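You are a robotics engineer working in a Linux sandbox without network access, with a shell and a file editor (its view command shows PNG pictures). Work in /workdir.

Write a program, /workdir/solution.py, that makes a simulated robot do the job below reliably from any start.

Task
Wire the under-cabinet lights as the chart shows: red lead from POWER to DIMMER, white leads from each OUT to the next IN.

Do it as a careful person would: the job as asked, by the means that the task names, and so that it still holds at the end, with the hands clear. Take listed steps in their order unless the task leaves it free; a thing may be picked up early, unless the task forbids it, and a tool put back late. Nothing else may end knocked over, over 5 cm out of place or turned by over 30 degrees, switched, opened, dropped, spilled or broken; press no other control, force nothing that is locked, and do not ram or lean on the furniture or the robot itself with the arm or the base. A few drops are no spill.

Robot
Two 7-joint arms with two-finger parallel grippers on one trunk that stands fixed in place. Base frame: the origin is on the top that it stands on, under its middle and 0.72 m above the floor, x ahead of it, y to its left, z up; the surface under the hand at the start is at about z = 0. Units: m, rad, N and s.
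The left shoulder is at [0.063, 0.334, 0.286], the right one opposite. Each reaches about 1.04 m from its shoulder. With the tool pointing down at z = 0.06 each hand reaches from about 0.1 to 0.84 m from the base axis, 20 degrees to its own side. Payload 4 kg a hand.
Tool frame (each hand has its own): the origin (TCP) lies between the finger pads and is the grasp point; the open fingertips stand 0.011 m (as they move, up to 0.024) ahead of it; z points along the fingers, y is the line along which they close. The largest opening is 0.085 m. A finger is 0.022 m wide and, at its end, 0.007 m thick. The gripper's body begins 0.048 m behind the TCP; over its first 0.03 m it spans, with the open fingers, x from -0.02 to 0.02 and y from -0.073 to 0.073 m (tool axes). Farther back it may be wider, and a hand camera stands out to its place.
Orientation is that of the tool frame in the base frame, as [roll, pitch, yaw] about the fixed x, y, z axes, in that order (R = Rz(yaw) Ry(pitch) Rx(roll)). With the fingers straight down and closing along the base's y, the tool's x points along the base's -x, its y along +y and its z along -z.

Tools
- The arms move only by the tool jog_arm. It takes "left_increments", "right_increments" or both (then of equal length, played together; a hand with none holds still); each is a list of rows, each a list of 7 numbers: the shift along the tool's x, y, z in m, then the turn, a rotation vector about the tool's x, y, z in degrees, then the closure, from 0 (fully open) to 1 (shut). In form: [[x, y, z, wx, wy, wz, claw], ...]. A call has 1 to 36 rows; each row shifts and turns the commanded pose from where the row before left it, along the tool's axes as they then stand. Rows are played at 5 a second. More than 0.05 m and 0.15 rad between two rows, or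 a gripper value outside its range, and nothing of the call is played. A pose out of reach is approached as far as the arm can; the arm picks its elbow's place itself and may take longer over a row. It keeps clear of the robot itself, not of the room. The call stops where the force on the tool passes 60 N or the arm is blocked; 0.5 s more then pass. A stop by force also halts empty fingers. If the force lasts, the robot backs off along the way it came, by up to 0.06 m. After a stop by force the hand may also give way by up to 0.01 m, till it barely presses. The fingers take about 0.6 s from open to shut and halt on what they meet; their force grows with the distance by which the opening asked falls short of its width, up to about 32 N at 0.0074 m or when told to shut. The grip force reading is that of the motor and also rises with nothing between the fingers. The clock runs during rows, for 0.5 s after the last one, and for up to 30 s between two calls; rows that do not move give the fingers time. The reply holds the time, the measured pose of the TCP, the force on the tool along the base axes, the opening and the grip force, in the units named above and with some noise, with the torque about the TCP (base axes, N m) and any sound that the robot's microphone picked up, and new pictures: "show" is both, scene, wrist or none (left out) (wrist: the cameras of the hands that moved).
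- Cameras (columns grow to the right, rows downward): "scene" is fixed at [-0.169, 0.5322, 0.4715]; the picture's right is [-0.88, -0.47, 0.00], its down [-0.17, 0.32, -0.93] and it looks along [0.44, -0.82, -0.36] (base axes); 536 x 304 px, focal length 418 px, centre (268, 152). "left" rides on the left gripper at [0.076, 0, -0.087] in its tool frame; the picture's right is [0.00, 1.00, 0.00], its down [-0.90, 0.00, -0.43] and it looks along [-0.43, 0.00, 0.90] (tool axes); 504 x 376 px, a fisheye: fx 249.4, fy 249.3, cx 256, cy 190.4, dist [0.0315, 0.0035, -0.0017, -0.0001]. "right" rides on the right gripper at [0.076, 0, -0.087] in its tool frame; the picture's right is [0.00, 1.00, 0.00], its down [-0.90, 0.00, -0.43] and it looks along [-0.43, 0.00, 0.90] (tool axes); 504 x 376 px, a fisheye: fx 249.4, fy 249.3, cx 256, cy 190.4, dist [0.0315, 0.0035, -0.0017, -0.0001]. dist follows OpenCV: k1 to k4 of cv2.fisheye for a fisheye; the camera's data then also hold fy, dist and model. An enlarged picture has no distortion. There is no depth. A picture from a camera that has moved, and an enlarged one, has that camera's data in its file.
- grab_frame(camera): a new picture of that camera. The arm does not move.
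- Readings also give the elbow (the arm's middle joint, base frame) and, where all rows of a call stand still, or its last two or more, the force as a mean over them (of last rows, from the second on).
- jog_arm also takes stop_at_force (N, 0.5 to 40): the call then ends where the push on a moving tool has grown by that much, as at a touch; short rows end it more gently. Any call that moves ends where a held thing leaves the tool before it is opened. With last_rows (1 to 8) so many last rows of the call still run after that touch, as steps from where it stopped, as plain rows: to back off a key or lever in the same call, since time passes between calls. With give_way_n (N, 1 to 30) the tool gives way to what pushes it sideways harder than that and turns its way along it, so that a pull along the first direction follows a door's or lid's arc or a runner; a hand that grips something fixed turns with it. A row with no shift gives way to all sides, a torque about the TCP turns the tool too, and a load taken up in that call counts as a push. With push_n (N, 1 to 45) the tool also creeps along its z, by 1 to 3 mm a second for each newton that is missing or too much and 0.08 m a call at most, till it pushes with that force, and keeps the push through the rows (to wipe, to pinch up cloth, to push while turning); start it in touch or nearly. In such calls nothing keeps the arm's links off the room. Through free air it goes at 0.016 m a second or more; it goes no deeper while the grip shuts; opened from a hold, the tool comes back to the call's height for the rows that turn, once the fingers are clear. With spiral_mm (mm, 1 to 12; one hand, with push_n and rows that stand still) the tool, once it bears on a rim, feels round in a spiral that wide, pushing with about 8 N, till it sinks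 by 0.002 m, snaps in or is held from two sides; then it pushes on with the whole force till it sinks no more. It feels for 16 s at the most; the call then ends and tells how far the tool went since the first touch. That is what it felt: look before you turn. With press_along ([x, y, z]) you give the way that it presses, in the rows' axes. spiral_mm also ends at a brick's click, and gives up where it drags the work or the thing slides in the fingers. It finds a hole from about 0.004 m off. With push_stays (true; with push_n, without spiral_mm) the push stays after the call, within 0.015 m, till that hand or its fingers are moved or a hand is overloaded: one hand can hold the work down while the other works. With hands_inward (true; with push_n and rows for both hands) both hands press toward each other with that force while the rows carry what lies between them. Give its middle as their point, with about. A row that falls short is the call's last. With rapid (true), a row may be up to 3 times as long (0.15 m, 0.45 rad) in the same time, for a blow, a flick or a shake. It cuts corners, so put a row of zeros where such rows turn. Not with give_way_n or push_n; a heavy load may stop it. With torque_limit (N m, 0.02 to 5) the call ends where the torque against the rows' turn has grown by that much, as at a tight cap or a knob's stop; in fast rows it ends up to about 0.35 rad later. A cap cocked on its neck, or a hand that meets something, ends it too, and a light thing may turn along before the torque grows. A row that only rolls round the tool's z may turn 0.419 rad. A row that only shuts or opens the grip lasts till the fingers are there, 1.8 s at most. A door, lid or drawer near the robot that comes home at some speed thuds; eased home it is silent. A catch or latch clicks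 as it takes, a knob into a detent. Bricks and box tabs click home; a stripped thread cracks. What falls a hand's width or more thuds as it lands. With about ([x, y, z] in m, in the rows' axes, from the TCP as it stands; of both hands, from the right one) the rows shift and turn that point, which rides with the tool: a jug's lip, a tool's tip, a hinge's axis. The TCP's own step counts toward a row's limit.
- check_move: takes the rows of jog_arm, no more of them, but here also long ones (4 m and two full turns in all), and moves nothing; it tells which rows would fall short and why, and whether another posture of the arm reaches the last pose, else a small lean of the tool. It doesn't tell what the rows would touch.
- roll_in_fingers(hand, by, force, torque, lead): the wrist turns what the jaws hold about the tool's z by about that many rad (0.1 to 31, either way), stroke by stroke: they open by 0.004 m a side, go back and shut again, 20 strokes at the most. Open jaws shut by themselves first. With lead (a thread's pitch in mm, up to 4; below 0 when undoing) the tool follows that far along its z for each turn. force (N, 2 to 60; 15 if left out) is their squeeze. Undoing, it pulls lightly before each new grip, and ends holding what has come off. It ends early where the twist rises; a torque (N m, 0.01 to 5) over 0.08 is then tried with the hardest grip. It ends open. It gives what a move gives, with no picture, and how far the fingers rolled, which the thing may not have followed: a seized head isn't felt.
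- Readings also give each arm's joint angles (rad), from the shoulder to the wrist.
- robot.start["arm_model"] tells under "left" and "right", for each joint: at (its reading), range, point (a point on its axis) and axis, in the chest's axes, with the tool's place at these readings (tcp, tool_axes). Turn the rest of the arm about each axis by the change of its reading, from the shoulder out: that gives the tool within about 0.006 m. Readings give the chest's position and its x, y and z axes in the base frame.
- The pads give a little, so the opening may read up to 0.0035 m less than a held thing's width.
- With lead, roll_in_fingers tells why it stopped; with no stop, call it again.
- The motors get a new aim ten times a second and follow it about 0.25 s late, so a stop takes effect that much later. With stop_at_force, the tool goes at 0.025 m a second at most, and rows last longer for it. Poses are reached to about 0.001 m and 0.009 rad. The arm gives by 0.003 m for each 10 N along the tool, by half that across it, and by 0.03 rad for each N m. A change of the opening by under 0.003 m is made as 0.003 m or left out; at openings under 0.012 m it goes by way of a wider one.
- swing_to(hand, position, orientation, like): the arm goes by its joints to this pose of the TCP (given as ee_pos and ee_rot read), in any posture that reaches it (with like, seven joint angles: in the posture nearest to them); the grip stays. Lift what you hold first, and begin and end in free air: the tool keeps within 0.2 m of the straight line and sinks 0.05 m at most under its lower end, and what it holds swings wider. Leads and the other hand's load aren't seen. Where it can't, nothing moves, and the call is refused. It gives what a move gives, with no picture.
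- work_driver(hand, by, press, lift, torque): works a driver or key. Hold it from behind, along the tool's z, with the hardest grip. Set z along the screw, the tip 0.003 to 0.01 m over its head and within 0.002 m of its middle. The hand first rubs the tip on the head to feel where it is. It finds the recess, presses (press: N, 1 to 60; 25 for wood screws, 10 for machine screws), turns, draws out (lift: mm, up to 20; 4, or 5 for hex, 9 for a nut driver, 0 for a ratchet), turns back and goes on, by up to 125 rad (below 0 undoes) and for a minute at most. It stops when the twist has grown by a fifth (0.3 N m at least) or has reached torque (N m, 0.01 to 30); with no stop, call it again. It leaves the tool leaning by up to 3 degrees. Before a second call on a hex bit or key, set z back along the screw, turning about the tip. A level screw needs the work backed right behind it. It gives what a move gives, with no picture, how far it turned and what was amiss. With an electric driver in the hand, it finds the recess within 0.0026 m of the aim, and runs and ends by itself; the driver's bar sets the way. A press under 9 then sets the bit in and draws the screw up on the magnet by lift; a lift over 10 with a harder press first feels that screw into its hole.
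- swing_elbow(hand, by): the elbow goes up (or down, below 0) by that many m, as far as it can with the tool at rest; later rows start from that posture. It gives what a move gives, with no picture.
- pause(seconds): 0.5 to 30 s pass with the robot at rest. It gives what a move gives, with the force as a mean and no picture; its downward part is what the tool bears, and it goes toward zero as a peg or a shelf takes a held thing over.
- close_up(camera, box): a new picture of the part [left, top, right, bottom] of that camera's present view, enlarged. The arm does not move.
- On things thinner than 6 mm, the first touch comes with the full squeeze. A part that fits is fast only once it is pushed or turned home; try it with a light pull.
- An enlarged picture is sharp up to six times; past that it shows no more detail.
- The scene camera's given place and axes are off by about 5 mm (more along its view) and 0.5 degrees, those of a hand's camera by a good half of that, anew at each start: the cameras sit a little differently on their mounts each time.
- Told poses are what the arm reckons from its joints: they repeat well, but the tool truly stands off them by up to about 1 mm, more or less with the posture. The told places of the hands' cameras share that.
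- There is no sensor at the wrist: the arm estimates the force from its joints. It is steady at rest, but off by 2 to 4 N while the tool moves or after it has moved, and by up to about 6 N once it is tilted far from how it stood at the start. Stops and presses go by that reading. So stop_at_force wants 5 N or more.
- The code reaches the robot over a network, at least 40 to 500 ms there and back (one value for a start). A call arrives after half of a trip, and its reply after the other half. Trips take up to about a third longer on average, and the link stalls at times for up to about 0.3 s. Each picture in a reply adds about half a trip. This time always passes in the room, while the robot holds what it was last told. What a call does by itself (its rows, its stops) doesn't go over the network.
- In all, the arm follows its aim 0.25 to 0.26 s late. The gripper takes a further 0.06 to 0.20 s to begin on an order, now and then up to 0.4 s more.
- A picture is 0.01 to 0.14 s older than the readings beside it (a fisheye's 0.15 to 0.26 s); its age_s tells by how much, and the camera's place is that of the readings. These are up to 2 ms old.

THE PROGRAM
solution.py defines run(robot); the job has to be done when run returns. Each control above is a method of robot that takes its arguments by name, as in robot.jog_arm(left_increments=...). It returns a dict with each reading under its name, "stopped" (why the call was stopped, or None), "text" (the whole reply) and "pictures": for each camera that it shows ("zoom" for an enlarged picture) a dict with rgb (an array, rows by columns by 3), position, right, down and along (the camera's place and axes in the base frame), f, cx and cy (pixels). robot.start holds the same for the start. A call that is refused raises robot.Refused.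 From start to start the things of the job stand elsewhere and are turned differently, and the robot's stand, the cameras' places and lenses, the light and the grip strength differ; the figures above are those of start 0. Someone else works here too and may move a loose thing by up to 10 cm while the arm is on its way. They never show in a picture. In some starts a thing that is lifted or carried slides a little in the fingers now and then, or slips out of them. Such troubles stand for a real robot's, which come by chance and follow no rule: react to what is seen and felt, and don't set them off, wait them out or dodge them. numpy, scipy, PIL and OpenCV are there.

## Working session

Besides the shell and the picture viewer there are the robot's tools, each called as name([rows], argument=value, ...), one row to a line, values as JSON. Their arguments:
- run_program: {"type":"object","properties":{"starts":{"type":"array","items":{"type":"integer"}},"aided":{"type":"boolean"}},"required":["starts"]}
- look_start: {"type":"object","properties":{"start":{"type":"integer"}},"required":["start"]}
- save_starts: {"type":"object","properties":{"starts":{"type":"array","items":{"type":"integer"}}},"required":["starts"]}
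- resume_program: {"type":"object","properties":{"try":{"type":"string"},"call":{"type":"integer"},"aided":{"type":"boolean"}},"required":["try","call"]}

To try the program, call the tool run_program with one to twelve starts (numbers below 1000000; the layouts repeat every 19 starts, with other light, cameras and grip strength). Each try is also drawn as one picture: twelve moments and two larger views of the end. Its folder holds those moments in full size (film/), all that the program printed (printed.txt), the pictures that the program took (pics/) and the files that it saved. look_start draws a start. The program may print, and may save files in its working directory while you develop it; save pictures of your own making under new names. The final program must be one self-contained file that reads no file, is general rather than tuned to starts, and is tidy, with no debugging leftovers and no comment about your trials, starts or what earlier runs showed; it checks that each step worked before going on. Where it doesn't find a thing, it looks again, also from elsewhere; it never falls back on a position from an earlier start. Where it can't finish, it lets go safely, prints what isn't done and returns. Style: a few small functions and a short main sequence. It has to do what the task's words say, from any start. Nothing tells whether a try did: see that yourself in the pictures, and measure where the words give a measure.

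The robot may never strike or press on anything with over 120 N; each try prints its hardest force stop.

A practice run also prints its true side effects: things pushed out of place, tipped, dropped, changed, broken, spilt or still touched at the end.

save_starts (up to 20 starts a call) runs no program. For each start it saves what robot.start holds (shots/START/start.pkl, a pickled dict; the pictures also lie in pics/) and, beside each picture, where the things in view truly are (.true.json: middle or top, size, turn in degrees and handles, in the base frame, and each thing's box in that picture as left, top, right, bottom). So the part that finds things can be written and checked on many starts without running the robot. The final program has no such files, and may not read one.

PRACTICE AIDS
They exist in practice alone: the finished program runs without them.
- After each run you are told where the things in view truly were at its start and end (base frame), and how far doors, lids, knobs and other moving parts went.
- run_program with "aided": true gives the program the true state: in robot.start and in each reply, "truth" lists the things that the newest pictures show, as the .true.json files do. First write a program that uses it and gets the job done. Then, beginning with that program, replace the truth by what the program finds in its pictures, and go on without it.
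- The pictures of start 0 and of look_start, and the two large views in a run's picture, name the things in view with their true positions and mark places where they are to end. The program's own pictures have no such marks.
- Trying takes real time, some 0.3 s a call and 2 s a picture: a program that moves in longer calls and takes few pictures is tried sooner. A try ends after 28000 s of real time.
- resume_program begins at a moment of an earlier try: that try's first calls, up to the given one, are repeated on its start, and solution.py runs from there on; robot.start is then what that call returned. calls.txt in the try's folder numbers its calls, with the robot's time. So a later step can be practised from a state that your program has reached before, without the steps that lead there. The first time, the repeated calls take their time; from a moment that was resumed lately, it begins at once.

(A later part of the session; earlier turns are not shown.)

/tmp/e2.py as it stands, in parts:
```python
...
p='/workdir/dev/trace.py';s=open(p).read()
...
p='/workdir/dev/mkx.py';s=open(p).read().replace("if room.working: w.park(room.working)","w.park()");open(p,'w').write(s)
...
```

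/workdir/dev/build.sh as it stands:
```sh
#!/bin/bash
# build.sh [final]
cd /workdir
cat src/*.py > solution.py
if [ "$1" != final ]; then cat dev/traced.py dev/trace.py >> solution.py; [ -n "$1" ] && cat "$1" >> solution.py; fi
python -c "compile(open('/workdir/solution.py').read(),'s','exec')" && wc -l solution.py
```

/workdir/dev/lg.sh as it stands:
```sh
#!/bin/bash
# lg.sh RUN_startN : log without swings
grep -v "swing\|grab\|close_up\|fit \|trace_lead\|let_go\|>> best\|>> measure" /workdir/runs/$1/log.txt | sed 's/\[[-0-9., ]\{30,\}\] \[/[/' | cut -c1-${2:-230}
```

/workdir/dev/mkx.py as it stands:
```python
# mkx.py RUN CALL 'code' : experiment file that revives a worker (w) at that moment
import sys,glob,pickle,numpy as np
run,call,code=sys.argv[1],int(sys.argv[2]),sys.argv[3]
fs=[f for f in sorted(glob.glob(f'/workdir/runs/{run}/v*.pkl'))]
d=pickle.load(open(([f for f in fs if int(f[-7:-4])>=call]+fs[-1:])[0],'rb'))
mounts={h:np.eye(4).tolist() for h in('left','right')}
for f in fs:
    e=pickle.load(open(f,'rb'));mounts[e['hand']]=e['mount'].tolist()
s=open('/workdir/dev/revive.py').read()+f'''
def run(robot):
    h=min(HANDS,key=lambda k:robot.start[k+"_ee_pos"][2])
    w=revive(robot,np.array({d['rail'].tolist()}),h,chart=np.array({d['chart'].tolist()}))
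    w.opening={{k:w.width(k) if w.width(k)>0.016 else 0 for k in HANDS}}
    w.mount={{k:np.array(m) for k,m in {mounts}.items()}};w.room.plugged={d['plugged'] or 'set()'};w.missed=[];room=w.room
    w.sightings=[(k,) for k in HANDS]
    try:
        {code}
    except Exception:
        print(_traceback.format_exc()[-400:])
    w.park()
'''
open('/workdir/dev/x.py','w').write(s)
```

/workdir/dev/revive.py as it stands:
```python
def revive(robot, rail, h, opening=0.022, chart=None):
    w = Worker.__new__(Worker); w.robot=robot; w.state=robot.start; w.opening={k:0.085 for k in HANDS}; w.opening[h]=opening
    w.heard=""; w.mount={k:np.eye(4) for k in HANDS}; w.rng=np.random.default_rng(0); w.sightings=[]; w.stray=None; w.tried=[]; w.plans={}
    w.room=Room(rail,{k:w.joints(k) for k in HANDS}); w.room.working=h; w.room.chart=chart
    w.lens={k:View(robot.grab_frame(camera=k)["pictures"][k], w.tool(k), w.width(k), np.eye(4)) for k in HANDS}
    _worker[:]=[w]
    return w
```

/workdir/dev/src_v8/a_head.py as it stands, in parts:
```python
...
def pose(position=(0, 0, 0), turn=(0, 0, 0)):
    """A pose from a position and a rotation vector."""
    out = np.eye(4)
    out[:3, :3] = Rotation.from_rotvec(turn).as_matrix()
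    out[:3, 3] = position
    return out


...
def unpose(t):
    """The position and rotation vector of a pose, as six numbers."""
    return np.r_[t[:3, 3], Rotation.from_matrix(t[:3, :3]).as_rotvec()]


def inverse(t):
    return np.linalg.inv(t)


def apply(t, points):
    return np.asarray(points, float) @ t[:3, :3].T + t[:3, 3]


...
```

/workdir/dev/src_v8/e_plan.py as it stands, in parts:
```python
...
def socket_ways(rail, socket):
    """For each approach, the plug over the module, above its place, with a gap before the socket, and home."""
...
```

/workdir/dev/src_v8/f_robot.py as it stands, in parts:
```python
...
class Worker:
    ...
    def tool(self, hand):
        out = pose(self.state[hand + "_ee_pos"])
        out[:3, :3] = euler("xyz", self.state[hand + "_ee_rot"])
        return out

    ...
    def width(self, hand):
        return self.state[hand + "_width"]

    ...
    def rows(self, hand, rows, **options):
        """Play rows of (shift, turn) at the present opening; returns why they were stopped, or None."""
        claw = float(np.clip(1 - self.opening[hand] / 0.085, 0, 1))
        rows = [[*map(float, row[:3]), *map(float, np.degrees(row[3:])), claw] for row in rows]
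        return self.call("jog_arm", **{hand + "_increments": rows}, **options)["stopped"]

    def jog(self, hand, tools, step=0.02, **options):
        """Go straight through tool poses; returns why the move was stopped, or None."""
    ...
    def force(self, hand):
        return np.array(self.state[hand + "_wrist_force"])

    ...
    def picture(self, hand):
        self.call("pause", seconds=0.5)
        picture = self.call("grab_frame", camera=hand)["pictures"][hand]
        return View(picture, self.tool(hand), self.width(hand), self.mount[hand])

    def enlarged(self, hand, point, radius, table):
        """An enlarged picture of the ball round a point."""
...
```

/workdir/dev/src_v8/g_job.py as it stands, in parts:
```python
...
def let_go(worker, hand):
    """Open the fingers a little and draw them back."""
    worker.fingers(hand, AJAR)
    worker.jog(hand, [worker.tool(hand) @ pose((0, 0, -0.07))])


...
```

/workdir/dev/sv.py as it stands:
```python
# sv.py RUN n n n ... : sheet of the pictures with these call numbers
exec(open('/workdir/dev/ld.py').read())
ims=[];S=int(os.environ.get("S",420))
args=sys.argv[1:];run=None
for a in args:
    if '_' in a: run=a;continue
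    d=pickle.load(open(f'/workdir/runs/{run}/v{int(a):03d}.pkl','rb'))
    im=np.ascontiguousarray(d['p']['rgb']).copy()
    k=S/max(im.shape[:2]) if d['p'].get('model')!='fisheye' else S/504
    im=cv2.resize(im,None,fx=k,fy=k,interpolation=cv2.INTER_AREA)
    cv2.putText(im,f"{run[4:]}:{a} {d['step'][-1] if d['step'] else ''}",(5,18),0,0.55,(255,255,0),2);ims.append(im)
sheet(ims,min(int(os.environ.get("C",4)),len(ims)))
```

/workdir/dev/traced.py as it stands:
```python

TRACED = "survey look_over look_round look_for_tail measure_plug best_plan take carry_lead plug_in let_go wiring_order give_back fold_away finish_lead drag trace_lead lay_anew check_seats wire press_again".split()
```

```bash
cd /workdir; dev/lg.sh 051_start249 330 | grep "press\|plug_in\|spiral\|seat\|!!" | head -90
```

```text
>> plug_in [3.8 left DIMMER IN side-1 lean5 roll0 gap0.004 plug(u0.1726 v0.1446 z0.0064 h176 p-0)]
   press from [-12.8   0.2  -0.5  -3.    5.    7.7]
   press 79 -7.0:4 -6.2:6 -5.2:9 -4.4:12 -1.9:14 0.3:15* 0.3:17* 0.3:-1* pitch [9, 9, 2, 6, 5, 13, 8, 2] end [ 0.3 -1.5 -1.3 -7.   3.   4.1] [ 1.1 -2.1 -0.3]
<< plug_in None cpu 0.0
>> plug_in [3.4 right POWER OUT side1 lean0 roll0 gap0.004 plug(u0.0128 v-0.2724 z0.0064 h-72 p-0)]
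   press from [-13.1  -0.2  -0.6   1.   -5.    2.1]
   press 119 -7.0:9 -6.0:12 -5.3:15 -1.1:12* -1.0:16* -1.0:2* pitch [-1, 0, 2, -4, -2, -4] end [-1.  -0.9 -0.9 -0.2 -4.   0.1] [-1.6 -0.6  0.4]
<< plug_in None cpu 0.0
>> check_seats red
   seat 1
   seat 1
<< check_seats None cpu 0.2
>> plug_in [9.9 right 2 IN side1 lean5 roll40 gap0.0006 plug(u0.2136 v0.1950 z0.0064 h174 p-0)]
   press from [-10.1   0.5   0.6  -0.1  -1.6  -8.1]
   press 172 -4.0:15 -3.1:22 -0.0:24* 0.3:27* 0.3:6* pitch [9, 1, -1, -9, -8] end [-6.1 -1.3 -3.5]
<< plug_in None cpu 0.0
>> plug_in [6.7 right 1 OUT side1 lean38 roll0 gap0.004 plug(u0.3901 v-0.2194 z0.0064 h-38 p-0)]
   press from [-12.8  -0.    0.3  -4.1   1.    4.3]
   press 208 -7.1:7 -6.3:10 -5.5:12 -4.6:16 -3.9:19 -3.0:22 0.6:21* 0.7:23* 0.7:3* pitch [12, 4, 6, 3, 10, 12, -4, -1, -2] end [ 0.7 -1.2  0.3 -2.5 -3.   3.1] [-3.2 -1.9 -1.7]
<< plug_in None cpu 0.1
>> check_seats white
   seat 1
   seat 1
<< check_seats None cpu 0.2
>> plug_in [2.7 right 2 OUT side1 lean12 roll28 gap0.004 plug(u-0.1910 v0.2035 z0.0064 h173 p-0)]
   press from [-12.9  -0.4  -0.2  -2.9  -3.9   7. ]
   press 272 -5.9:8 -4.9:16 -4.4:22 -3.8:31 -3.3:37 0.5:34 3.0:38 3.0:44 3.0:5 pitch [2, -3, 7, 3, 1, -3, -7, -3, -4] end [ 3.  -1.6 -0.  -3.2 -4.5  1.6] [-4.6 -0.7  0.6]
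<< plug_in None cpu 0.1
>> press_again [2.7 right 2 OUT side1 lean12 roll28 gap0.004 plug(u-0.1910 v0.2035 z0.0064 h173 p-0)]
   press from [-4.2 -1.2  1.   0.9 -4.4 -2.9]
   press 288 -3.7:28 -3.1:32 0.3:35 2.8:35 5.8:35 5.8:4 pitch [13, 7, 0, -6, -5, 0] end [ 5.8 -1.4 -0.2  1.4  0.9 -3.7] [-4.4  0.3  0.1]
!! press_again the plug does not snap in
>> plug_in [1.6 right 3 IN side1 lean12 roll15 gap0.004 plug(u0.4253 v-0.1729 z0.0064 h6 p-0)]
   press from [-13.1  -0.4  -0.1  -0.9   6.9  -3.9]
   press 319 -5.5:7 -4.1:10 -2.9:15 -2.2:20 1.8:16* 2.0:20* 2.1:5* pitch [10, 7, 10, 11, 9, 4, 5] end [ 2.1 -1.6 -0.3 -1.7  5.5 -1.3] [-4.9 -0.3  0.7]
<< plug_in None cpu 0.0
>> check_seats white
   seat 1
   seat 1
>> press_again [2.7 right 2 OUT side1 lean12 roll28 gap0.004 plug(u-0.1910 v0.2035 z0.0064 h173 p-0)]
   press from [-4.4 -0.2  0.4 -5.  -1.2  2.3]
   press 337 -3.3:25 -0.6:28 3.8:24 3.9:4 pitch [19, -2, -2, -2] end [ 3.9 -1.3 -0.1 -3.1 -2.1  0.1] [-3.7 -1.   1.2]
!! press_again the plug does not snap in
!! check_seats the plug does not snap in
!! finish_lead the plug does not snap in
>> check_seats white
   seat 0
   seat 1
   seat 1
>> press_again [2.7 right 2 OUT side1 lean12 roll28 gap0.004 plug(u-0.1910 v0.2035 z0.0064 h173 p-0)]
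   press from [-3.8 -0.6 -0.8 -7.6  1.8 -4.5]
   press 360 -2.4:24 -0.3:29 1.7:30 3.6:32 3.5:4 pitch [22, 2, 6, 0, 8] end [ 3.5 -1.3 -2.  -8.1  8.  -3.3] [-4.3 -0.9 -0.4]
!! press_again the plug does not snap in
!! check_seats the plug does not snap in
!! finish_lead the plug does not snap in
>> check_seats white
   seat 0
   seat 1
   seat 0
>> press_again [2.7 right 2 OUT side1 lean12 roll28 gap0.004 plug(u-0.1910 v0.2035 z0.0064 h173 p-0)]
   press from [-3.7 -0.6 -0.2  0.1 -3.4  1.3]
   press 395 -2.5:23 -0.3:27 1.7:28 3.7:31 2.9:0 pitch [16, 0, 0, -9, -5] end [ 2.9 -1.3 -1.7 -4.1 -5.4 -5.9] [-0.1  0.8 -0.7]
!! press_again the plug does not snap in
!! check_seats the plug does not snap in
!! finish_lead the plug does not snap in
>> check_seats white
   seat 0
   seat 1
   seat 1
>> press_again [2.7 right 2 OUT side1 lean12 roll28 gap0.004 plug(u-0.1910 v0.2035 z0.0064 h173 p-0)]
   press from [-3.9  0.1  0.4 -0.5 -1.  -6.8]
   press 417 -2.2:25 0.7:24 3.3:27 3.4:3 pitch [18, 0, -3, 0] end [ 3.4 -1.  -0.4 -3.7 -0.6 -9.7] [-2.6  0.8  0.1]
!! press_again the plug does not snap in
!! check_seats the plug does not snap in
!! finish_lead the plug does not snap in
>> plug_in [1.7 right DIMMER OUT side1 lean0 roll-15 gap0.004 plug(u-0.1635 v0.1356 z0.0064 h175 p-0)]
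   press from [-14.2   0.    0.3  -6.4   2.8  -0. ]
   press 457 -7.1:7 -5.6:9 -4.5:16 -0.5:12* -0.5:15* -0.5:2* pitch [8, 2, 2, 3, 5, 0] end [-0.5 -0.7 -1.1 -7.4  0.6  0.4] [-1.8 -0.2 -4.2]
<< plug_in None cpu 0.0
>> plug_in [2.1 left 1 IN side1 lean-15 roll-15 gap0.004 plug(u0.0794 v-0.2606 z0.0064 h-58 p-0)]
   press from [-13.3  -0.1  -0.5   3.5   4.3   6.5]
   press 495 -7.3:4 -6.6:6 -5.4:9 -2.8:9 -1.4:11* -1.4:13* -1.3:2* pitch [6, 9, 5, 6, 3, 9, 4] end [-1.3 -1.4 -0.7 -1.4  4.3  5.2] [-1.5 -0.1  0.3]
<< plug_in None cpu 0.0
>> check_seats white
   seat 1
   seat 1
<< check_seats None cpu 0.2
>> check_seats red
   seat 1
   seat 1
```

```bash
cd /workdir && awk '/^24[0-9] |^2[5-9][0-9] |^3[0-6][0-9] /{p=1} /^37[0-9] /{p=0} p' runs/051_start249/log.txt | grep -v "fit \|swing" | sed 's/\[[-0-9., ]\{30,\}\] \[/[/' | cut -c1-250 | head -90
```

```text
241 t412 jog r 2 {} [0.3325, 0.1176, 0.0949] [-0.1, 0.3, 0.4] 0.032 
>> measure_plug right white
243 grab_frame right
244 close_up right
245 t414 jog r 3 {} [0.3774, 0.1153, 0.0952] [-2.7, 0.6, -0.3] 0.032 
247 close_up right
248 t416 jog r 3 {} [0.3329, 0.1172, 0.0949] [-1.1, 1.0, -0.5] 0.032 
<< measure_plug (u-0.1910 v0.2035 z0.0064 h173 p-0) cpu 0.3
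>> take [2.7 right 2 OUT side1 lean12 roll28 gap0.004 plug(u-0.1910 v0.2035 z0.0064 h173 p-0)]
249 t418 jog r 4 {} [0.3294, 0.0989, 0.0419] [0.8, 1.3, -1.0] 0.032 
250 t419 jog r 4 {'stop_at_force': 10} [0.3302, 0.0955, 0.027] [-0.7, 1.5, -0.9] 0.032 
251 t421 jog r 2 {} [0.3302, 0.0956, 0.0273] [-0.5, 1.5, -0.6] 0.0129 
252 t422 jog r 4 {} [0.329, 0.0711, 0.0869] [-0.6, 0.6, -0.1] 0.0129 
<< take [ 0.0002  0.      0.0208  3.1202  0.0061 -0.3304] cpu 0.0
>> carry_lead [2.7 right 2 OUT side1 lean12 roll28 gap0.004 plug(u-0.1910 v0.2035 z0.0064 h173 p-0)]
<< carry_lead None cpu 0.1
>> plug_in [2.7 right 2 OUT side1 lean12 roll28 gap0.004 plug(u-0.1910 v0.2035 z0.0064 h173 p-0)]
261 t439 jog r 3 {} [0.1378, -0.4177, 0.0634] [-2.9, 2.9, -1.1] 0.0129 
262 t441 jog r 4 {'stop_at_force': 10} [0.139, -0.4183, 0.045] [-2.5, 1.9, -0.9] 0.0129 
263 t441 jog r 1 {} [0.139, -0.4185, 0.0435] [-2.9, 2.5, -0.2] 0.0129 
   press from [-12.9  -0.4  -0.2  -2.9  -3.9   7. ]
   press 272 -5.9:8 -4.9:16 -4.4:22 -3.8:31 -3.3:37 0.5:34 3.0:38 3.0:44 3.0:5 pitch [2, -3, 7, 3, 1, -3, -7, -3, -4] end [ 3.  -1.6 -0.  -3.2 -4.5  1.6] [-4.6 -0.7  0.6]
<< plug_in None cpu 0.1
>> let_go right
273 t452 jog r 2 {} [0.1547, -0.4174, 0.0433] [-4.7, 1.8, 0.4] 0.0218 
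274 t454 jog r 4 {} [0.1719, -0.448, 0.1048] [-1.4, 2.7, -1.7] 0.0218 
<< let_go None cpu 0.0
>> press_again [2.7 right 2 OUT side1 lean12 roll28 gap0.004 plug(u-0.1910 v0.2035 z0.0064 h173 p-0)]
276 t456 jog r 2 {} [0.1647, -0.4164, 0.1026] [-1.9, 2.2, -0.2] 0.0218 
277 t457 jog r 3 {} [0.138, -0.4173, 0.0637] [-3.2, 2.3, -0.3] 0.0218 
278 t458 jog r 5 {'stop_at_force': 10} [0.1411, -0.4185, 0.0534] [-3.2, 1.1, 1.9] 0.0218 stopped in row 5 (right hand): the force on the tool changed by as much as was asked; the commanded pose now lies on the row's line, as far along as the tool got
279 t460 jog r 3 {'stop_at_force': 10} [0.1412, -0.4188, 0.0497] [-2.3, -0.9, 1.4] 0.0222 stopped in row 3 (right hand): the force on the tool changed by as much as was asked; the commanded pose now lies on the row's line, as far along as the tool go
280 t461 jog r 2 {'stop_at_force': 10} [0.1434, -0.4162, 0.0431] [-3.4, 0.9, 1.0] 0.0218 
281 t461 jog r 1 {} [0.143, -0.418, 0.0433] [-2.6, 2.1, -0.1] 0.0218 
282 t463 jog r 2 {} [0.143, -0.4192, 0.0436] [-3.7, -1.1, 1.3] 0.0137 
   press from [-4.2 -1.2  1.   0.9 -4.4 -2.9]
   press 288 -3.7:28 -3.1:32 0.3:35 2.8:35 5.8:35 5.8:4 pitch [13, 7, 0, -6, -5, 0] end [ 5.8 -1.4 -0.2  1.4  0.9 -3.7] [-4.4  0.3  0.1]
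>> let_go right
289 t471 jog r 2 {} [0.1531, -0.4173, 0.0437] [-3.1, 2.0, -0.1] 0.0218 
290 t472 jog r 4 {} [0.1697, -0.4483, 0.1042] [-2.4, 2.0, 0.0] 0.0218 
<< let_go None cpu 0.0
!! press_again the plug does not snap in
>> look_for_tail white 2 OUT 0
294 grab_frame right
<< look_for_tail [[0.88 (u0.4220 v-0.1734 z0.0064 h-0 p-0)]] cpu 0.7
>> best_plan
<< best_plan [1.6 right 3 IN side1 lean12 roll15 gap0.004 plug(u0.4220 v-0.1734 z0.0064 h-0 p-0)] cpu 0.0
296 t492 jog r 2 {} [0.0021, -0.5592, 0.095] [-1.3, 1.3, -0.8] 0.032 
>> measure_plug right white
298 grab_frame right
299 close_up right
300 t494 jog r 3 {} [-0.0439, -0.5622, 0.0952] [-1.1, 2.1, 0.4] 0.032 
302 close_up right
303 t497 jog r 3 {} [0.0021, -0.5598, 0.0948] [-1.6, 1.6, 0.1] 0.032 
<< measure_plug (u0.4253 v-0.1729 z0.0064 h6 p-0) cpu 0.3
>> take [1.6 right 3 IN side1 lean12 roll15 gap0.004 plug(u0.4253 v-0.1729 z0.0064 h6 p-0)]
304 t498 jog r 3 {} [0.0019, -0.5505, 0.0419] [-0.6, 1.8, 0.1] 0.032 
305 t499 jog r 4 {'stop_at_force': 10} [0.001, -0.5487, 0.0275] [-1.1, 1.7, 0.2] 0.032 
306 t501 jog r 2 {} [0.0015, -0.5488, 0.0276] [-1.6, 1.0, 0.8] 0.0129 
307 t502 jog r 4 {} [-0.0028, -0.5232, 0.0865] [-0.8, 0.9, -1.6] 0.0129 
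<< take [ 0.0011  0.      0.0211 -3.1227 -0.0025  0.3307] cpu 0.0
>> plug_in [1.6 right 3 IN side1 lean12 roll15 gap0.004 plug(u0.4253 v-0.1729 z0.0064 h6 p-0)]
310 t507 jog r 3 {} [0.1446, -0.4942, 0.0652] [-1.8, 1.9, -0.2] 0.0133 
311 t508 jog r 4 {'stop_at_force': 10} [0.1455, -0.495, 0.0465] [-1.9, 1.7, -1.1] 0.0133 
312 t509 jog r 1 {} [0.1458, -0.4951, 0.0456] [-1.5, 2.7, -0.1] 0.0133 
   press from [-13.1  -0.4  -0.1  -0.9   6.9  -3.9]
   press 319 -5.5:7 -4.1:10 -2.9:15 -2.2:20 1.8:16* 2.0:20* 2.1:5* pitch [10, 7, 10, 11, 9, 4, 5] end [ 2.1 -1.6 -0.3 -1.7  5.5 -1.3] [-4.9 -0.3  0.7]
<< plug_in None cpu 0.0
>> let_go right
320 t518 jog r 2 {} [0.1613, -0.4937, 0.0451] [-0.6, 1.6, 0.2] 0.0218 
321 t519 jog r 4 {} [0.1772, -0.5103, 0.112] [-1.9, 1.1, -0.5] 0.0218 
<< let_go None cpu 0.0
>> finish_lead white
>> check_seats white
324 grab_frame right
325 close_up right
   seat 1
326 close_up right
   seat 1
>> press_again [2.7 right 2 OUT side1 lean12 roll28 gap0.004 plug(u-0.1910 v0.2035 z0.0064 h173 p-0)]
328 t529 jog r 2 {} [0.1644, -0.416, 0.1031] [-1.6, 1.5, 0.1] 0.0218 
329 t530 jog r 3 {} [0.138, -0.4187, 0.0638] [-3.1, 2.0, -0.2] 0.0218 
330 t532 jog r 5 {'stop_at_force': 10} [0.1415, -0.4179, 0.0487] [-3.1, 1.0, -1.0] 0.0218 stopped in row 5 (right hand): the force on the tool changed by as much as was asked; the commanded pose now lies on the row's line, as far along as the tool go
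331 t533 jog r 2 {'stop_at_force': 10} [0.1435, -0.4174, 0.0435] [-1.9, 2.7, -0.8] 0.0218 
332 t534 jog r 1 {} [0.1424, -0.4177, 0.0437] [-1.5, 2.3, -1.1] 0.0218 
333 t535 jog r 2 {} [0.1427, -0.418, 0.0436] [-2.9, 0.0, -1.0] 0.014 
   press from [-4.4 -0.2  0.4 -5.  -1.2  2.3]
   press 337 -3.3:25 -0.6:28 3.8:24 3.9:4 pitch [19, -2, -2, -2] end [ 3.9 -1.3 -0.1 -3.1 -2.1  0.1] [-3.7 -1.   1.2]
>> let_go right
338 t541 jog r 2 {} [0.1512, -0.4171, 0.0436] [-1.1, 3.2, 0.1] 0.0218 
```

```bash
cd /workdir && ls runs/051_start249/v3[0-9][0-9].pkl | xargs -n1 basename | tr '\n' ' '; S=380 python dev/sv.py 051_start249 244 294 324 325 343 347 $(ls runs/051_start249/v4[0-2][0-9].pkl | head -2 | xargs -n1 basename | cut -c2-4); cat dev/t50.py; grep -h "   press [0-9]" runs/051_start250/log.txt | cut -d'p' -f2 
```

```text
v302.pkl v324.pkl v325.pkl v326.pkl v342.pkl v343.pkl v344.pkl v348.pkl v349.pkl v371.pkl v372.pkl v373.pkl v376.pkl v377.pkl import glob,re,sys
rows=[]
for f in sorted(sum([glob.glob(f'runs/{p}*/log.txt') for p in sys.argv[1:]],[])):
    cur=None
    for l in open(f):
        if l.startswith('>> plug_in'):
            m=re.search(r' z([\d.]+) h\S+ p(-?\d+)',l);cur=(f[5:-8],float(m[1]),int(m[2]),l[11:55]) if m else None
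        elif cur and l.startswith('   press ') and 'pitch' in l:
            rows.append((*cur,l[9:l.index('pitch')]));cur=None
print(len(rows))
for r in rows:
    if r[1]>0.0066: print(r[0],r[1],r[2],r[4][:100])
print('--- early resistance or no snap')
for r in rows:
    pts=[(float(a),int(b)) for a,b in re.findall(r'(-?[\d.]+):(-?\d+)',r[4])]
    if any(a<-6.8 and b>8 for a,b in pts) or '*' not in r[4]: print(r[0],r[1],r[2],r[3],r[4][:110])
ress 110 -8.6:6 -7.7:9 -6.4:11 -6.1:14 -5.5:18 -4.8:21 -0.7:19* -0.7:20* -0.8:-2* 
ress 152 -7.6:6 -5.5:9 -3.7:10 -1.0:12* -0.9:15* -0.9:4* 
ress 235 -7.3:5 -6.6:6 -6.2:8 -5.3:11 -3.5:11 -0.6:11* -0.6:11* -0.5:-0* 
ress 274 -11.2:6 -11.2:9 -9.9:11 -9.7:14 -9.2:16 -9.0:18 -5.1:16* -4.8:19* -4.8:2* 
ress 328 -8.0:5 -7.3:7 -5.5:9 -5.2:12 -4.8:16 -4.6:19 -1.2:19* -1.1:20* -1.0:0* 
ress 361 -7.8:5 -6.9:7 -6.1:8 -5.6:11 -4.4:14 -0.5:13* -0.5:14* -0.5:2* 
ress 417 -7.9:9 -7.2:13 -7.2:16 -5.5:17 -5.5:22 -5.4:27 -4.7:31 -4.6:35 -4.4:41 -4.4:-1 
ress 432 -3.3:14 -3.0:18 -2.3:22 -1.8:26 1.3:25* 1.4:28* 1.4:-0* 
ress 465 -8.4:8 -7.9:11 -6.8:14 -6.4:17 -5.7:20 -5.3:24 -1.1:22* -1.1:24* -1.1:2* Traceback (most recent call last):
  File "/workdir/dev/sv.py", line 7, in <module>
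    d=pickle.load(open(f'/workdir/runs/{run}/v{int(a):03d}.pkl','rb'))
                  ~~~~^^^^^^^^^^^^^^^^^^^^^^^^^^^^^^^^^^^^^^^^^^^^^^^
FileNotFoundError: [Errno 2] No such file or directory: '/workdir/runs/051_start249/v347.pkl'
```

View /workdir/dev/s.png

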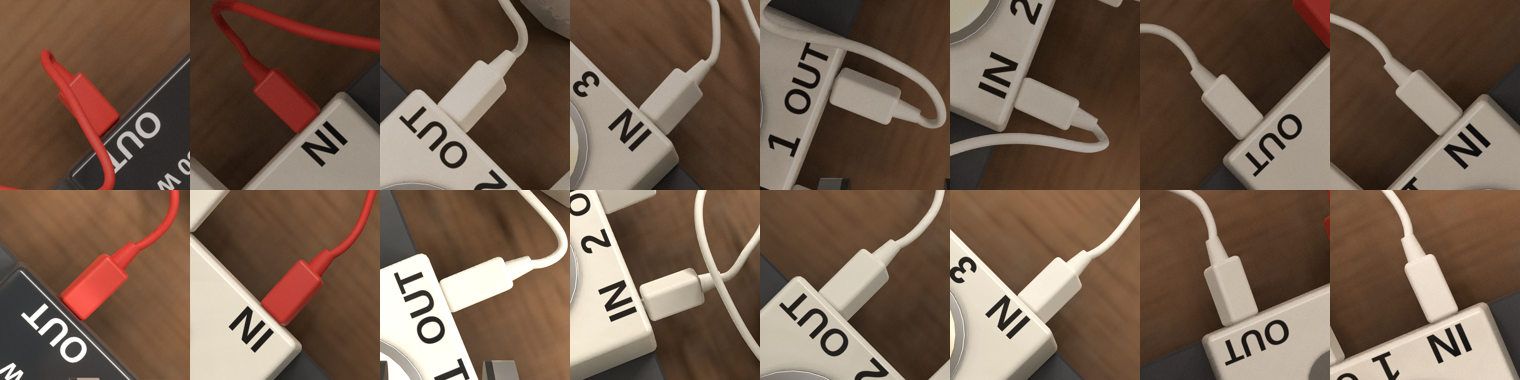

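```bash
cd /workdir && S=380 python dev/sv.py 051_start249 244 294 324 325 343 349 372 377; python dev/t50.py 03 04 05 | sed -n '/--- early/,$p' | cut -c1-190 | tail -40;  python dev/t50.py 03 04 05 | head -1
```

```text
045_start206 0.0065 0 [3.0 left POWER OUT side1 lean-15 roll15 gap 112 -10.4:5 -9.3:7 -8.6:9 -8.0:11 -7.5:14 -6.1:-3 
045_start206 0.0065 0 [1.7 left 1 IN side1 lean0 roll0 gap0.004 pl 157 -9.0:6 -8.2:9 -7.0:10 -6.5:15 -6.3:17 -5.9:20 -1.3:17* -1.3:19* -1.3:1* 
045_start206 0.0065 0 [1.8 left DIMMER OUT side1 lean0 roll0 gap0. 189 -9.1:4 -7.9:7 -7.5:9 -6.8:12 -6.3:14 -1.9:13* -1.9:15* -1.9:0* 
045_start206 0.0065 0 [1.6 left 2 IN side1 lean12 roll0 gap0.004 p 229 -8.4:6 -7.8:10 -6.4:13 -5.9:16 -5.3:19 -1.6:17* -1.6:20* -1.5:-0* 
045_start207 0.0064 0 [1.7 left 1 IN side1 lean0 roll0 gap0.004 pl 215 -7.3:9 -6.5:12 -6.1:16 -3.1:15 -1.4:17* -1.4:20* -1.4:0* 
045_start207 0.0064 0 [1.9 right DIMMER OUT side1 lean0 roll0 gap0 254 -8.8:7 -7.6:9 -7.1:13 -6.7:14 -6.0:17 -5.5:20 -1.1:18* -1.0:20* -1.1:1* 
046_start205 0.0064 0 [3.6 right POWER OUT side1 lean0 roll0 gap0. 79 -7.9:7 -7.0:10 -6.0:13 -1.9:10* -1.9:13* -1.9:1* 
046_start205 0.0064 0 [1.3 right 2 IN side1 lean5 roll0 gap0.004 p 417 -8.6:4 -7.7:7 -7.6:11 -6.2:13 -5.9:15 -5.1:19 -0.7:17* -0.7:18* -0.7:-1* 
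046_start205 0.0064 0 [1.4 right DIMMER OUT side1 lean0 roll0 gap0 456 -7.7:6 -6.9:10 -6.4:12 -5.3:17 -2.0:16* -1.4:18* -1.4:0* 
046_start205 0.0064 0 [2.2 left 1 IN side1 lean-15 roll0 gap0.004  504 -7.9:8 -7.3:11 -6.4:14 -5.4:17 -4.9:17 -0.4:17* -0.3:18* -0.4:2* 
046_start211 0.0193 18 [3.9 left POWER OUT side1 lean5 roll0 gap0.0 368 -5.5:2 -5.5:5 -5.6:10 -5.7:17 -5.5:21 -5.4:26 -3.5:28 -1.4:30 0.3:33 0.9:38 1.0:43 0.7:1 
046_start217 0.0065 0 [2.6 left POWER OUT side1 lean0 roll0 gap0.0 202 -8.4:6 -7.9:8 -7.7:11 -6.5:13 -6.1:16 -5.6:19 -5.1:22 -0.8:20* -0.7:22* -0.7:0* 
046_start217 0.0065 0 [2.6 right DIMMER OUT side1 lean5 roll0 gap0 291 -8.2:7 -7.2:11 -6.7:13 -5.6:16 -1.3:13* -1.2:16* -1.2:4* 
046_start220 0.0066 0 [2.9 right POWER OUT side1 lean0 roll0 gap0. 82 -8.6:6 -7.3:10 -6.8:14 -5.8:17 -5.2:21 -1.0:18* -1.1:19* -1.1:1* 
046_start220 0.0066 0 [2.5 right 1 OUT side1 lean12 roll-15 gap0.0 381 -8.0:9 -6.4:15 -5.6:20 -5.0:24 -1.2:24* -1.1:28* -1.1:4* 
046_start220 0.0066 0 [2.1 left 2 IN side1 lean0 roll-15 gap0.004  420 -8.6:6 -7.7:7 -6.9:9 -6.5:12 -6.0:15 -5.6:18 -1.3:17* -0.8:18* -0.9:1* 
046_start223 0.0065 0 [2.8 right 2 OUT side1 lean0 roll-15 gap0.00 154 -9.0:6 -8.6:8 -7.5:10 -6.9:12 -6.3:15 -1.9:15* -1.9:17* -2.0:1* 
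046_start223 0.0065 0 [1.7 right 3 IN side1 lean-15 roll-15 gap0.0 185 -9.2:5 -7.6:7 -7.0:9 -6.8:11 -5.9:13 -2.7:13* -1.9:14* -1.9:0* 
046_start223 0.0065 0 [1.8 right 2 IN side1 lean0 roll0 gap0.004 p 256 -8.5:8 -7.6:10 -7.1:10 -6.4:14 -5.9:17 -1.5:16* -1.4:17* -1.4:-0* 
046_start224 0.0065 0 [3.7 right POWER OUT side1 lean0 roll0 gap0. 77 -9.5:9 -8.5:13 -7.7:17 -7.7:2 
046_start224 0.0065 0 [1.6 right 1 OUT side1 lean0 roll0 gap0.004  296 -8.2:10 -7.1:11 -6.7:15 -6.0:19 -1.6:17* -1.5:19* -1.5:3* 
046_start224 0.0065 0 [4.1 right DIMMER OUT side1 lean20 roll0 gap 766 -8.8:8 -8.3:11 -7.2:16 -6.5:18 -3.2:17* -2.2:19* -2.2:2* 
047_start209 0.0066 0 [1.5 right DIMMER OUT side1 lean0 roll-15 ga 552 -7.8:9 -6.5:12 -5.2:17 -1.0:13* -0.8:19* -0.8:-0* 
047_start211 0.0065 0 [10.2 right 2 IN side1 lean5 roll40 gap0.000 344 -6.0:19 -4.9:26 -3.4:31 -3.1:40 -3.1:4 
047_start211 0.0065 0 [2.4 right 3 IN side1 lean12 roll15 gap0.004 542 -6.9:9 -5.8:14 -4.9:18 -0.8:17* -0.8:19* -0.8:1* 
047_start213 0.0063 0 [3.1 left DIMMER IN side1 lean0 roll0 gap0.0 123 -7.4:9 -6.1:12 -5.1:17 -4.3:21 -0.5:19* -0.4:23* -0.5:2* 
047_start213 0.0063 0 [1.9 left 1 OUT side1 lean0 roll0 gap0.004 p 333 -8.5:7 -8.1:10 -6.8:13 -6.1:16 -5.8:19 -2.1:19* -1.4:20* -1.3:2* 
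047_start216 0.0066 0 [2.4 left DIMMER OUT side1 lean5 roll0 gap0. 321 -8.2:6 -7.5:9 -6.3:13 -5.6:16 -5.0:20 -0.5:19* -0.5:21* -0.5:1* 
047_start224 0.0065 0 [3.7 right POWER OUT side1 lean0 roll0 gap0. 80 -8.5:10 -7.8:13 -7.1:16 -6.3:20 -3.2:20* -1.9:20* -1.9:2* 
047_start224 0.0065 0 [3.6 left DIMMER IN side1 lean0 roll15 gap0. 140 -8.1:6 -7.2:9 -6.0:14 -5.3:18 -4.7:21 -0.3:19* -0.3:20* -0.3:5* 
047_start224 0.0065 0 [1.7 right 2 IN side1 lean0 roll0 gap0.004 p 256 -7.6:8 -6.9:10 -6.0:12 -5.2:16 -4.7:18 -4.0:21 -0.0:20* -0.1:23* -0.0:2* 
047_start224 0.0065 0 [2.3 right 1 OUT side1 lean5 roll0 gap0.004  309 -7.9:8 -6.9:11 -5.9:15 -5.4:17 -5.1:20 -2.9:21 -0.3:23* -0.2:25* -0.3:5* 
047_start224 0.0065 0 [2.5 left 1 IN side1 lean-15 roll0 gap0.004  430 -7.7:6 -7.1:9 -6.3:13 -6.1:16 -5.7:19 -5.4:23 -5.0:25 -4.6:28 -4.4:29 -4.2:31 -4.1:32 -1.0:31* -0.9:33* -0
047_start227 0.0066 0 [2.3 left 2 IN side1 lean5 roll-15 gap0.004  501 -8.8:7 -8.2:10 -6.7:10 -6.4:13 -6.1:15 -5.5:18 -5.2:20 -4.8:22 -0.6:24* -0.7:25* -0.7:4* 
051_start249 0.0064 0 [3.4 right POWER OUT side1 lean0 roll0 gap0. 119 -7.0:9 -6.0:12 -5.3:15 -1.1:12* -1.0:16* -1.0:2* 
051_start249 0.0064 0 [2.7 right 2 OUT side1 lean12 roll28 gap0.00 272 -5.9:8 -4.9:16 -4.4:22 -3.8:31 -3.3:37 0.5:34 3.0:38 3.0:44 3.0:5 
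051_start250 0.0064 0 [3.2 right POWER OUT side1 lean5 roll0 gap0. 110 -8.6:6 -7.7:9 -6.4:11 -6.1:14 -5.5:18 -4.8:21 -0.7:19* -0.7:20* -0.8:-2* 
051_start250 0.0064 0 [3.0 left 3 IN side1 lean12 roll-15 gap0.004 274 -11.2:6 -11.2:9 -9.9:11 -9.7:14 -9.2:16 -9.0:18 -5.1:16* -4.8:19* -4.8:2* 
051_start250 0.0064 0 [2.1 left DIMMER OUT side-1 lean0 roll0 gap0 417 -7.9:9 -7.2:13 -7.2:16 -5.5:17 -5.5:22 -5.4:27 -4.7:31 -4.6:35 -4.4:41 -4.4:-1 
051_start250 0.0064 0 [1.1 left 1 IN side1 lean0 roll0 gap0.004 pl 465 -8.4:8 -7.9:11 -6.8:14 -6.4:17 -5.7:20 -5.3:24 -1.1:22* -1.1:24* -1.1:2* 
394
```

View /workdir/dev/s.png

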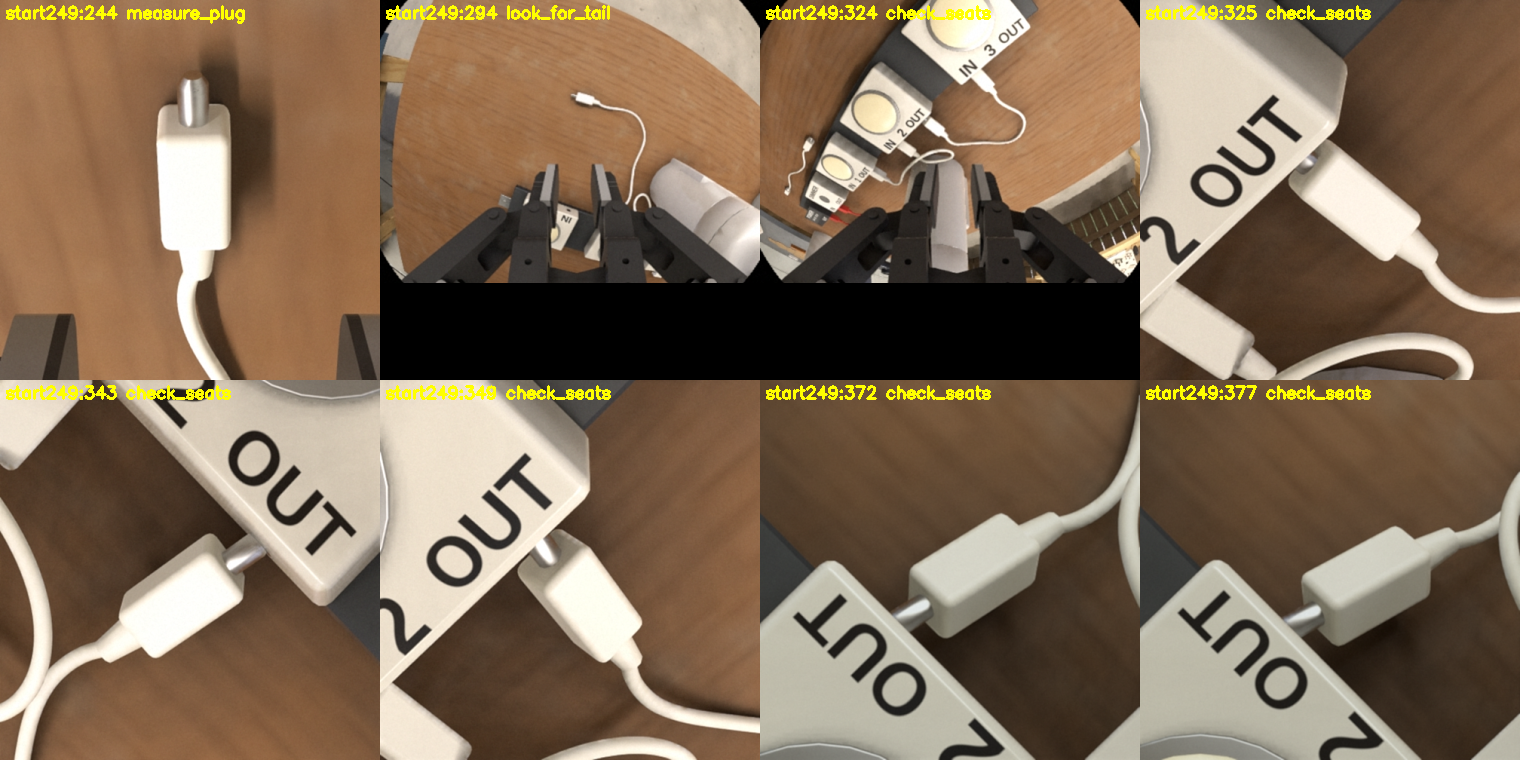

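```bash
cd /workdir && cat > dev/t52.py <<'EOF'
import glob,re,sys,numpy as np
n=0;ends=[]
for f in sorted(sum([glob.glob(f'runs/{p}*/log.txt') for p in sys.argv[1:]],[])):
    cur=None;show=False
    for l in open(f):
        if l.startswith('>> plug_in'): cur=l[11:].strip();first=True;show=False
        elif l.startswith('   press ') and 'pitch' in l:
            c=l[9:l.index('pitch')]
            if first:
                n+=1
                if '*' not in c: show=3;print(f[5:-8],re.sub(r'plug\(u\S+ v\S+','',cur))
                else:
                    pts=[(float(a),int(b),s) for a,b,s in re.findall(r'(-?[\d.]+):(-?\d+)(\*?)',c)]
                    e=[float(x) for x in re.search(r'end \[([^\]]*)\]',l)[1].split()]
                    pre=[p for p in pts if not p[2]]
                    ends.append((*e[:3],(pre[-1][1] if pre else 0)-pts[-1][1]))
            if show: print('     ',c[:120],re.search(r'end \[([^\]]*)\]',l)[1][:16]);show-=1
            first=False
        elif show and 'spiral' in l: print('      spiral',l[l.rindex(']')+1:][:150].strip())
print(n);e=np.array(ends)
print(np.percentile(e,[1,5,25,50,75,95,99],axis=0).round(1))
EOF
python dev/t52.py 034 035 036 037 039 040 041 042 043 044 045 046 047 051
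```

```text
039_start113 [2.4 left DIMMER OUT side-1 lean-15 roll0 gap0.004  z0.0065 h-111 p-0)]
      541 -4.2:0 -2.5:3 -1.5:6 -0.3:8 0.5:11 1.3:15 1.6:18 3.6:19 3.6:-0   3.6 -0.8  0.3 -
      553 -3.9:11 -2.1:12* -1.9:14* -2.0:-2*  -2.  -0.7 -0.2 -
039_start116 [2.7 right 2 OUT side1 lean5 roll28 gap0.004  z0.0063 h-7 p-0)]
      267 -5.7:7 -4.9:12 -4.4:22 -4.0:28 -3.1:35 -0.3:38 -0.3:4  -0.3 -0.7 -1.1  
      278 -2.1:25* -2.0:28* -2.1:4*  -2.1 -0.6  0.4  
039_start132 [3.7 right 2 OUT side1 lean28 roll15 gap0.004  z0.0065 h-176 p-0)]
      206 -9.6:8 -9.5:12 -9.3:17 -6.8:-4  -6.8 -0.3 -1.8 -
      spiral | stopped in row 3 (right hand): it sank and bears again, or is held from two sides; the commanded pose is now the measured one
      212 -4.8:14 -1.1:14* -1.1:16* -1.1:1*  -1.1 -0.2 -1.5 -
044_start190 [3.0 right POWER OUT side1 lean5 roll0 gap0.004  z0.0066 h-56 p-0)]
      118 -8.6:10 -7.8:13 -7.8:3  -7.8 -0.4 -0.4 -
      spiral 
      124 -5.9:23 -1.7:22* -1.7:24* -1.7:9*  -1.7 -0.1 -0.9 -
045_start200 [2.4 left 2 IN side1 lean0 roll0 gap0.004  z0.0064 h148 p-0)]
      324 -9.7:10 -9.7:15 -9.5:1  -9.5  0.2 -0.3 -
      spiral | stopped in row 3 (left hand): it sank and bears again, or is held from two sides; the commanded pose is now the measured one
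      331 -4.6:13 -3.7:17 0.2:16* 0.2:20* 0.1:3*   0.1 -0.6  4.4  
045_start200 [2.8 right 1 OUT side1 lean0 roll0 gap0.004  z0.0057 h-54 p4)]
      362 -9.9:9 -9.9:13 -9.9:16 -9.9:1  -9.9  0.1  0.5 -
      spiral | stopped in row 3 (right hand): it sank and bears again, or is held from two sides; the commanded pose is now the measured one
      370 -6.0:14 -5.1:16 -4.4:20 -0.6:18* -0.5:22* -0.5:4*  -0.5  0.5 -2.7  
045_start206 [3.0 left POWER OUT side1 lean-15 roll15 gap0.004  z0.0065 h-86 p-0)]
      112 -10.4:5 -9.3:7 -8.6:9 -8.0:11 -7.5:14 -6.1:-3  -6.1  0.3 -0.6  
      spiral | heard: snap | stopped in row 3 (left hand): it sank and bears again, or is held from two sides; the commanded pose is now the measured one
      116 -4.6:-1* -4.5:-2*  -4.5  0.3 -0.8  
046_start211 [3.9 left POWER OUT side1 lean5 roll0 gap0.004  z0.0193 h-27 p18)]
      368 -5.5:2 -5.5:5 -5.6:10 -5.7:17 -5.5:21 -5.4:26 -3.5:28 -1.4:30 0.3:33 0.9:38 1.0:43 0.7:1   0.7 -0.3  0.4 -
      378 4.3:-0 4.4:-0   4.4 -0.1  0.2 -
046_start224 [3.7 right POWER OUT side1 lean0 roll0 gap0.004  z0.0065 h175 p-0)]
      77 -9.5:9 -8.5:13 -7.7:17 -7.7:2  -7.7 -0.5 -0.1 -
      spiral | stopped in row 3 (right hand): it sank and bears again, or is held from two sides; the commanded pose is now the measured one
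      81 -7.6:15 -7.5:2  -7.5 -0.5 -0.3 -
047_start211 [10.2 right 2 IN side1 lean5 roll40 gap0.0006  z0.0065 h173 p-0)]
      344 -6.0:19 -4.9:26 -3.4:31 -3.1:40 -3.1:4  -3.1 -0.7 -1.1  
      356 -1.2:21* -1.3:25* -1.4:3*  -1.4 -0.6  1.2 -
051_start249 [2.7 right 2 OUT side1 lean12 roll28 gap0.004  z0.0064 h173 p-0)]
      272 -5.9:8 -4.9:16 -4.4:22 -3.8:31 -3.3:37 0.5:34 3.0:38 3.0:44 3.0:5   3.  -1.6 -0.  -
      288 -3.7:28 -3.1:32 0.3:35 2.8:35 5.8:35 5.8:4   5.8 -1.4 -0.2  
051_start250 [2.1 left DIMMER OUT side-1 lean0 roll0 gap0.004  z0.0064 h-176 p-0)]
      417 -7.9:9 -7.2:13 -7.2:16 -5.5:17 -5.5:22 -5.4:27 -4.7:31 -4.6:35 -4.4:41 -4.4:-1  -4.4 -1.1 -2.9  
      432 -3.3:14 -3.0:18 -2.3:22 -1.8:26 1.3:25* 1.4:28* 1.4:-0*   1.4 -1.   0.8 -
395
[[-2.4 -1.4 -1.3  6. ]
 [-1.8 -1.2 -1.   7. ]
 [-1.  -0.8 -0.6 10. ]
 [-0.5 -0.4 -0.4 13. ]
 [-0.  -0.1 -0.3 17. ]
 [ 1.1  0.4  0.4 21.9]
 [ 1.9  1.   1.2 31. ]]
```

```bash
cd /workdir
cat > dev/xpress.py <<'EOF'
def probe(w, h, socket, approach, g6, steps=8):
    home = socket_ways(w.room.rail, socket)[approach][3]
    grip = pose(g6[:3], g6[3:])
    table = w.picture(h).table
    def nudge(change, count):
        return w.rows(h, [unpose(inverse(grip) @ pose(*np.split(change / count, 2)) @ grip)] * count)
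    def show():
        plug = w.tool(h) @ inverse(grip)
        f = home[:3, :3].T @ w.force(h)
        t = home[:3, :3].T @ (np.array(w.state[h + "_torque"]) + np.cross(w.tool(h)[:3, 3] - plug[:3, 3], w.force(h)))
        print((1000 * unpose(inverse(home) @ plug)).round(1), f.round(1), t.round(2), "snap" in w.heard, w.width(h))
        w.enlarged(h, apply(plug, (0.01, 0, 0)), 0.025, table)
    show()
    start, moved = w.tool(h) @ inverse(grip), np.zeros(6)
    for k in range(steps):
        count = 2 if k else 6
        nudge(np.r_[0.0015 * count, 0, 0, -moved[3:]], count)
        moved = unpose(inverse(start) @ w.tool(h) @ inverse(grip))
        show()
        if "snap" in w.heard or -home[:3, 0] @ w.force(h) > 38: break
    w.jog(h, [start @ grip], 0.003)
    show()
    let_go(w, h)
EOF
python dev/mkx.py 051_start249 263 'probe(w,h,"2 OUT",3,np.array([0.0002,0,0.0208,3.1202,0.0061,-0.3304]))' && cat dev/xpress.py >> dev/x.py && dev/build.sh dev/x.py; sed -n 260,266p runs/051_start249/calls.txt
```

```text
1830 solution.py
260 438.1 s swing_to
261 439.2 s jog_arm
262 440.6 s jog_arm
263 441.3 s jog_arm
264 443.1 s jog_arm
265 444.0 s jog_arm
266 445.0 s jog_arm
```

resume_program(try="051_start249", call=263)

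```text
start 249: the program ran to its end; ended at 465 s after 28 calls; force stops 0; side effects: none; picture: runs/052_start249/film.png
truly, at the start (base frame, m): red lead middle [0.3, -0.405, 0.003]; red plug middle [0.299, -0.273, 0.007], turned -30.0 degrees; red plug middle [0.302, -0.536, 0.007], turned -14.0 degrees; white lead middle [0.264, -0.07, 0.003]; white plug middle [0.264, 0.062, 0.007], turned -22.0 degrees; white plug middle [0.264, -0.202, 0.007], turned -39.0 degrees; white lead middle [0.325, -0.038, 0.003]; white plug middle [0.33, 0.094, 0.007], turned -24.0 degrees; white plug middle [0.32, -0.17, 0.007], turned -41.0 degrees; white lead middle [0.347, -0.442, 0.003]; white plug middle [0.351, -0.31, 0.007], turned -23.0 degrees; white plug middle [0.344, -0.573, 0.007], turned -40.0 degrees; wiring chart middle [0.508, -0.227, 0.133], turned -83.0 degrees
truly, at the end (base frame, m): red plug middle [0.125, -0.086, 0.024], turned -9.0 degrees; red plug middle [0.118, 0.0, 0.025], turned 121.0 degrees; white lead middle [0.264, -0.07, 0.003]; white plug middle [0.264, -0.202, 0.007], turned -39.0 degrees; white lead middle [0.035, -0.445, 0.006]; white plug middle [0.148, -0.409, 0.024], turned 86.0 degrees; white plug middle [0.002, -0.546, 0.007], turned 40.0 degrees; white lead middle [0.113, -0.347, 0.03]; white plug middle [0.146, -0.355, 0.025], turned 93.0 degrees; white plug middle [0.14, -0.274, 0.026], turned 10.0 degrees
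[-13.2  -0.3  -0.4  -1.4  -1.3   2.9] [-2.4  2.1 -2.2] [-0.64 -0.17 -0.24] False 0.0129
[-5.8 -1.4  0.  -1.9  2.6 -0.3] [-9.2 -0.4  0.7] [-0.59 -0.4  -0.17] False 0.0129
[-4.8 -1.3  0.2 -1.9  2.6 -0.3] [-17.6  -4.4   1. ] [-0.53 -0.26 -0.25] False 0.0129
[-4.4 -1.3  0.4 -1.3  6.2 -0.1] [-22.3  -5.1   1.3] [-0.48 -0.24 -0.3 ] False 0.0129
[-3.8 -1.4  0.4 -1.2  5.8  1.2] [-30.2  -8.5   2.6] [-0.41 -0.16 -0.35] False 0.0133
[-3.3 -1.2  0.4 -0.7 -0.1 -1.3] [-36.3  -9.1   2.9] [-0.54 -0.17 -0.35] False 0.0133
[-0.  -1.4 -0.1 -1.4 -0.3  4.7] [-36.4 -10.5   2.8] [-0.42 -0.19 -0.35] False 0.0133
[ 3.1 -1.3 -0.3  0.2 -7.   4.6] [-35.4  -9.9   2.6] [-0.32 -0.5  -0.42] False 0.0129
[ 3.2 -1.2 -0.1 -2.9  0.8 -3.6] [-44.4 -12.3   6. ] [-0.33 -0.88 -0.5 ] False 0.0129
[  3.1  -1.5  -0.4  -2.3 -26.3  18.1] [ 2.1  1.2 -1.5] [-0.57 -0.07 -0.3 ] False 0.0129
```

```bash
cd /workdir && ls runs/052_start249/*.pkl | xargs -n1 basename | tr '\n' ' '; tail -12 runs/052_start249/log.txt | cut -c1-260; S=380 python dev/sv.py 052_start249 3 5 7 11 13 15 17 21
```

```text
v002.pkl v003.pkl v005.pkl v007.pkl v009.pkl v011.pkl v013.pkl v015.pkl v017.pkl v019.pkl v021.pkl 17 close_up right
18 t452 jog r 2 {} [0.1552, -0.418, 0.0432] [-0.93, 0.64, -0.01, 2.4, -0.11, 0.62, 1.16] [-43.2, -17.0, -0.5] 0.0129 
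19 close_up right
20 t454 jog r 6 {} [0.1546, -0.4182, 0.0428] [-0.97, 0.63, -0.03, 2.42, -0.11, 0.6, 1.2] [2.0, 1.9, -0.8] 0.0129 
21 close_up right
>> let_go right
22 t455 jog r 2 {} [0.152, -0.417, 0.0438] [-0.98, 0.63, -0.03, 2.43, -0.11, 0.59, 1.2] [-2.2, 3.5, -0.2] 0.0218 
23 t456 jog r 4 {} [0.1669, -0.4475, 0.1053] [-0.98, 0.45, -0.01, 2.29, -0.08, 0.91, 1.18] [-2.3, 1.9, -0.5] 0.0218 
<< let_go None cpu 0.0
24 t459 swing r [0.4991, -0.694, 0.281] [-0.71, 0.31, -0.01, 1.73, -0.05, 0.55, 1.12] dq 0.02 [2.0, 0.3, 0.1] 0.0218 
25 t462 swing r [0.6815, -0.6213, 0.7797] [-0.45, 0.17, -0.01, 1.17, -0.01, 0.2, 1.05] dq 0.08 [4.0, -2.0, -1.1] 0.0218 
26 t465 swing r [0.2422, -0.3304, 1.29] [0.0, 0.0, 0.0, 0.5, 0.0, -0.4, 0.59] dq 0.18 [-0.5, -5.6, -3.1] 0.0218 
```

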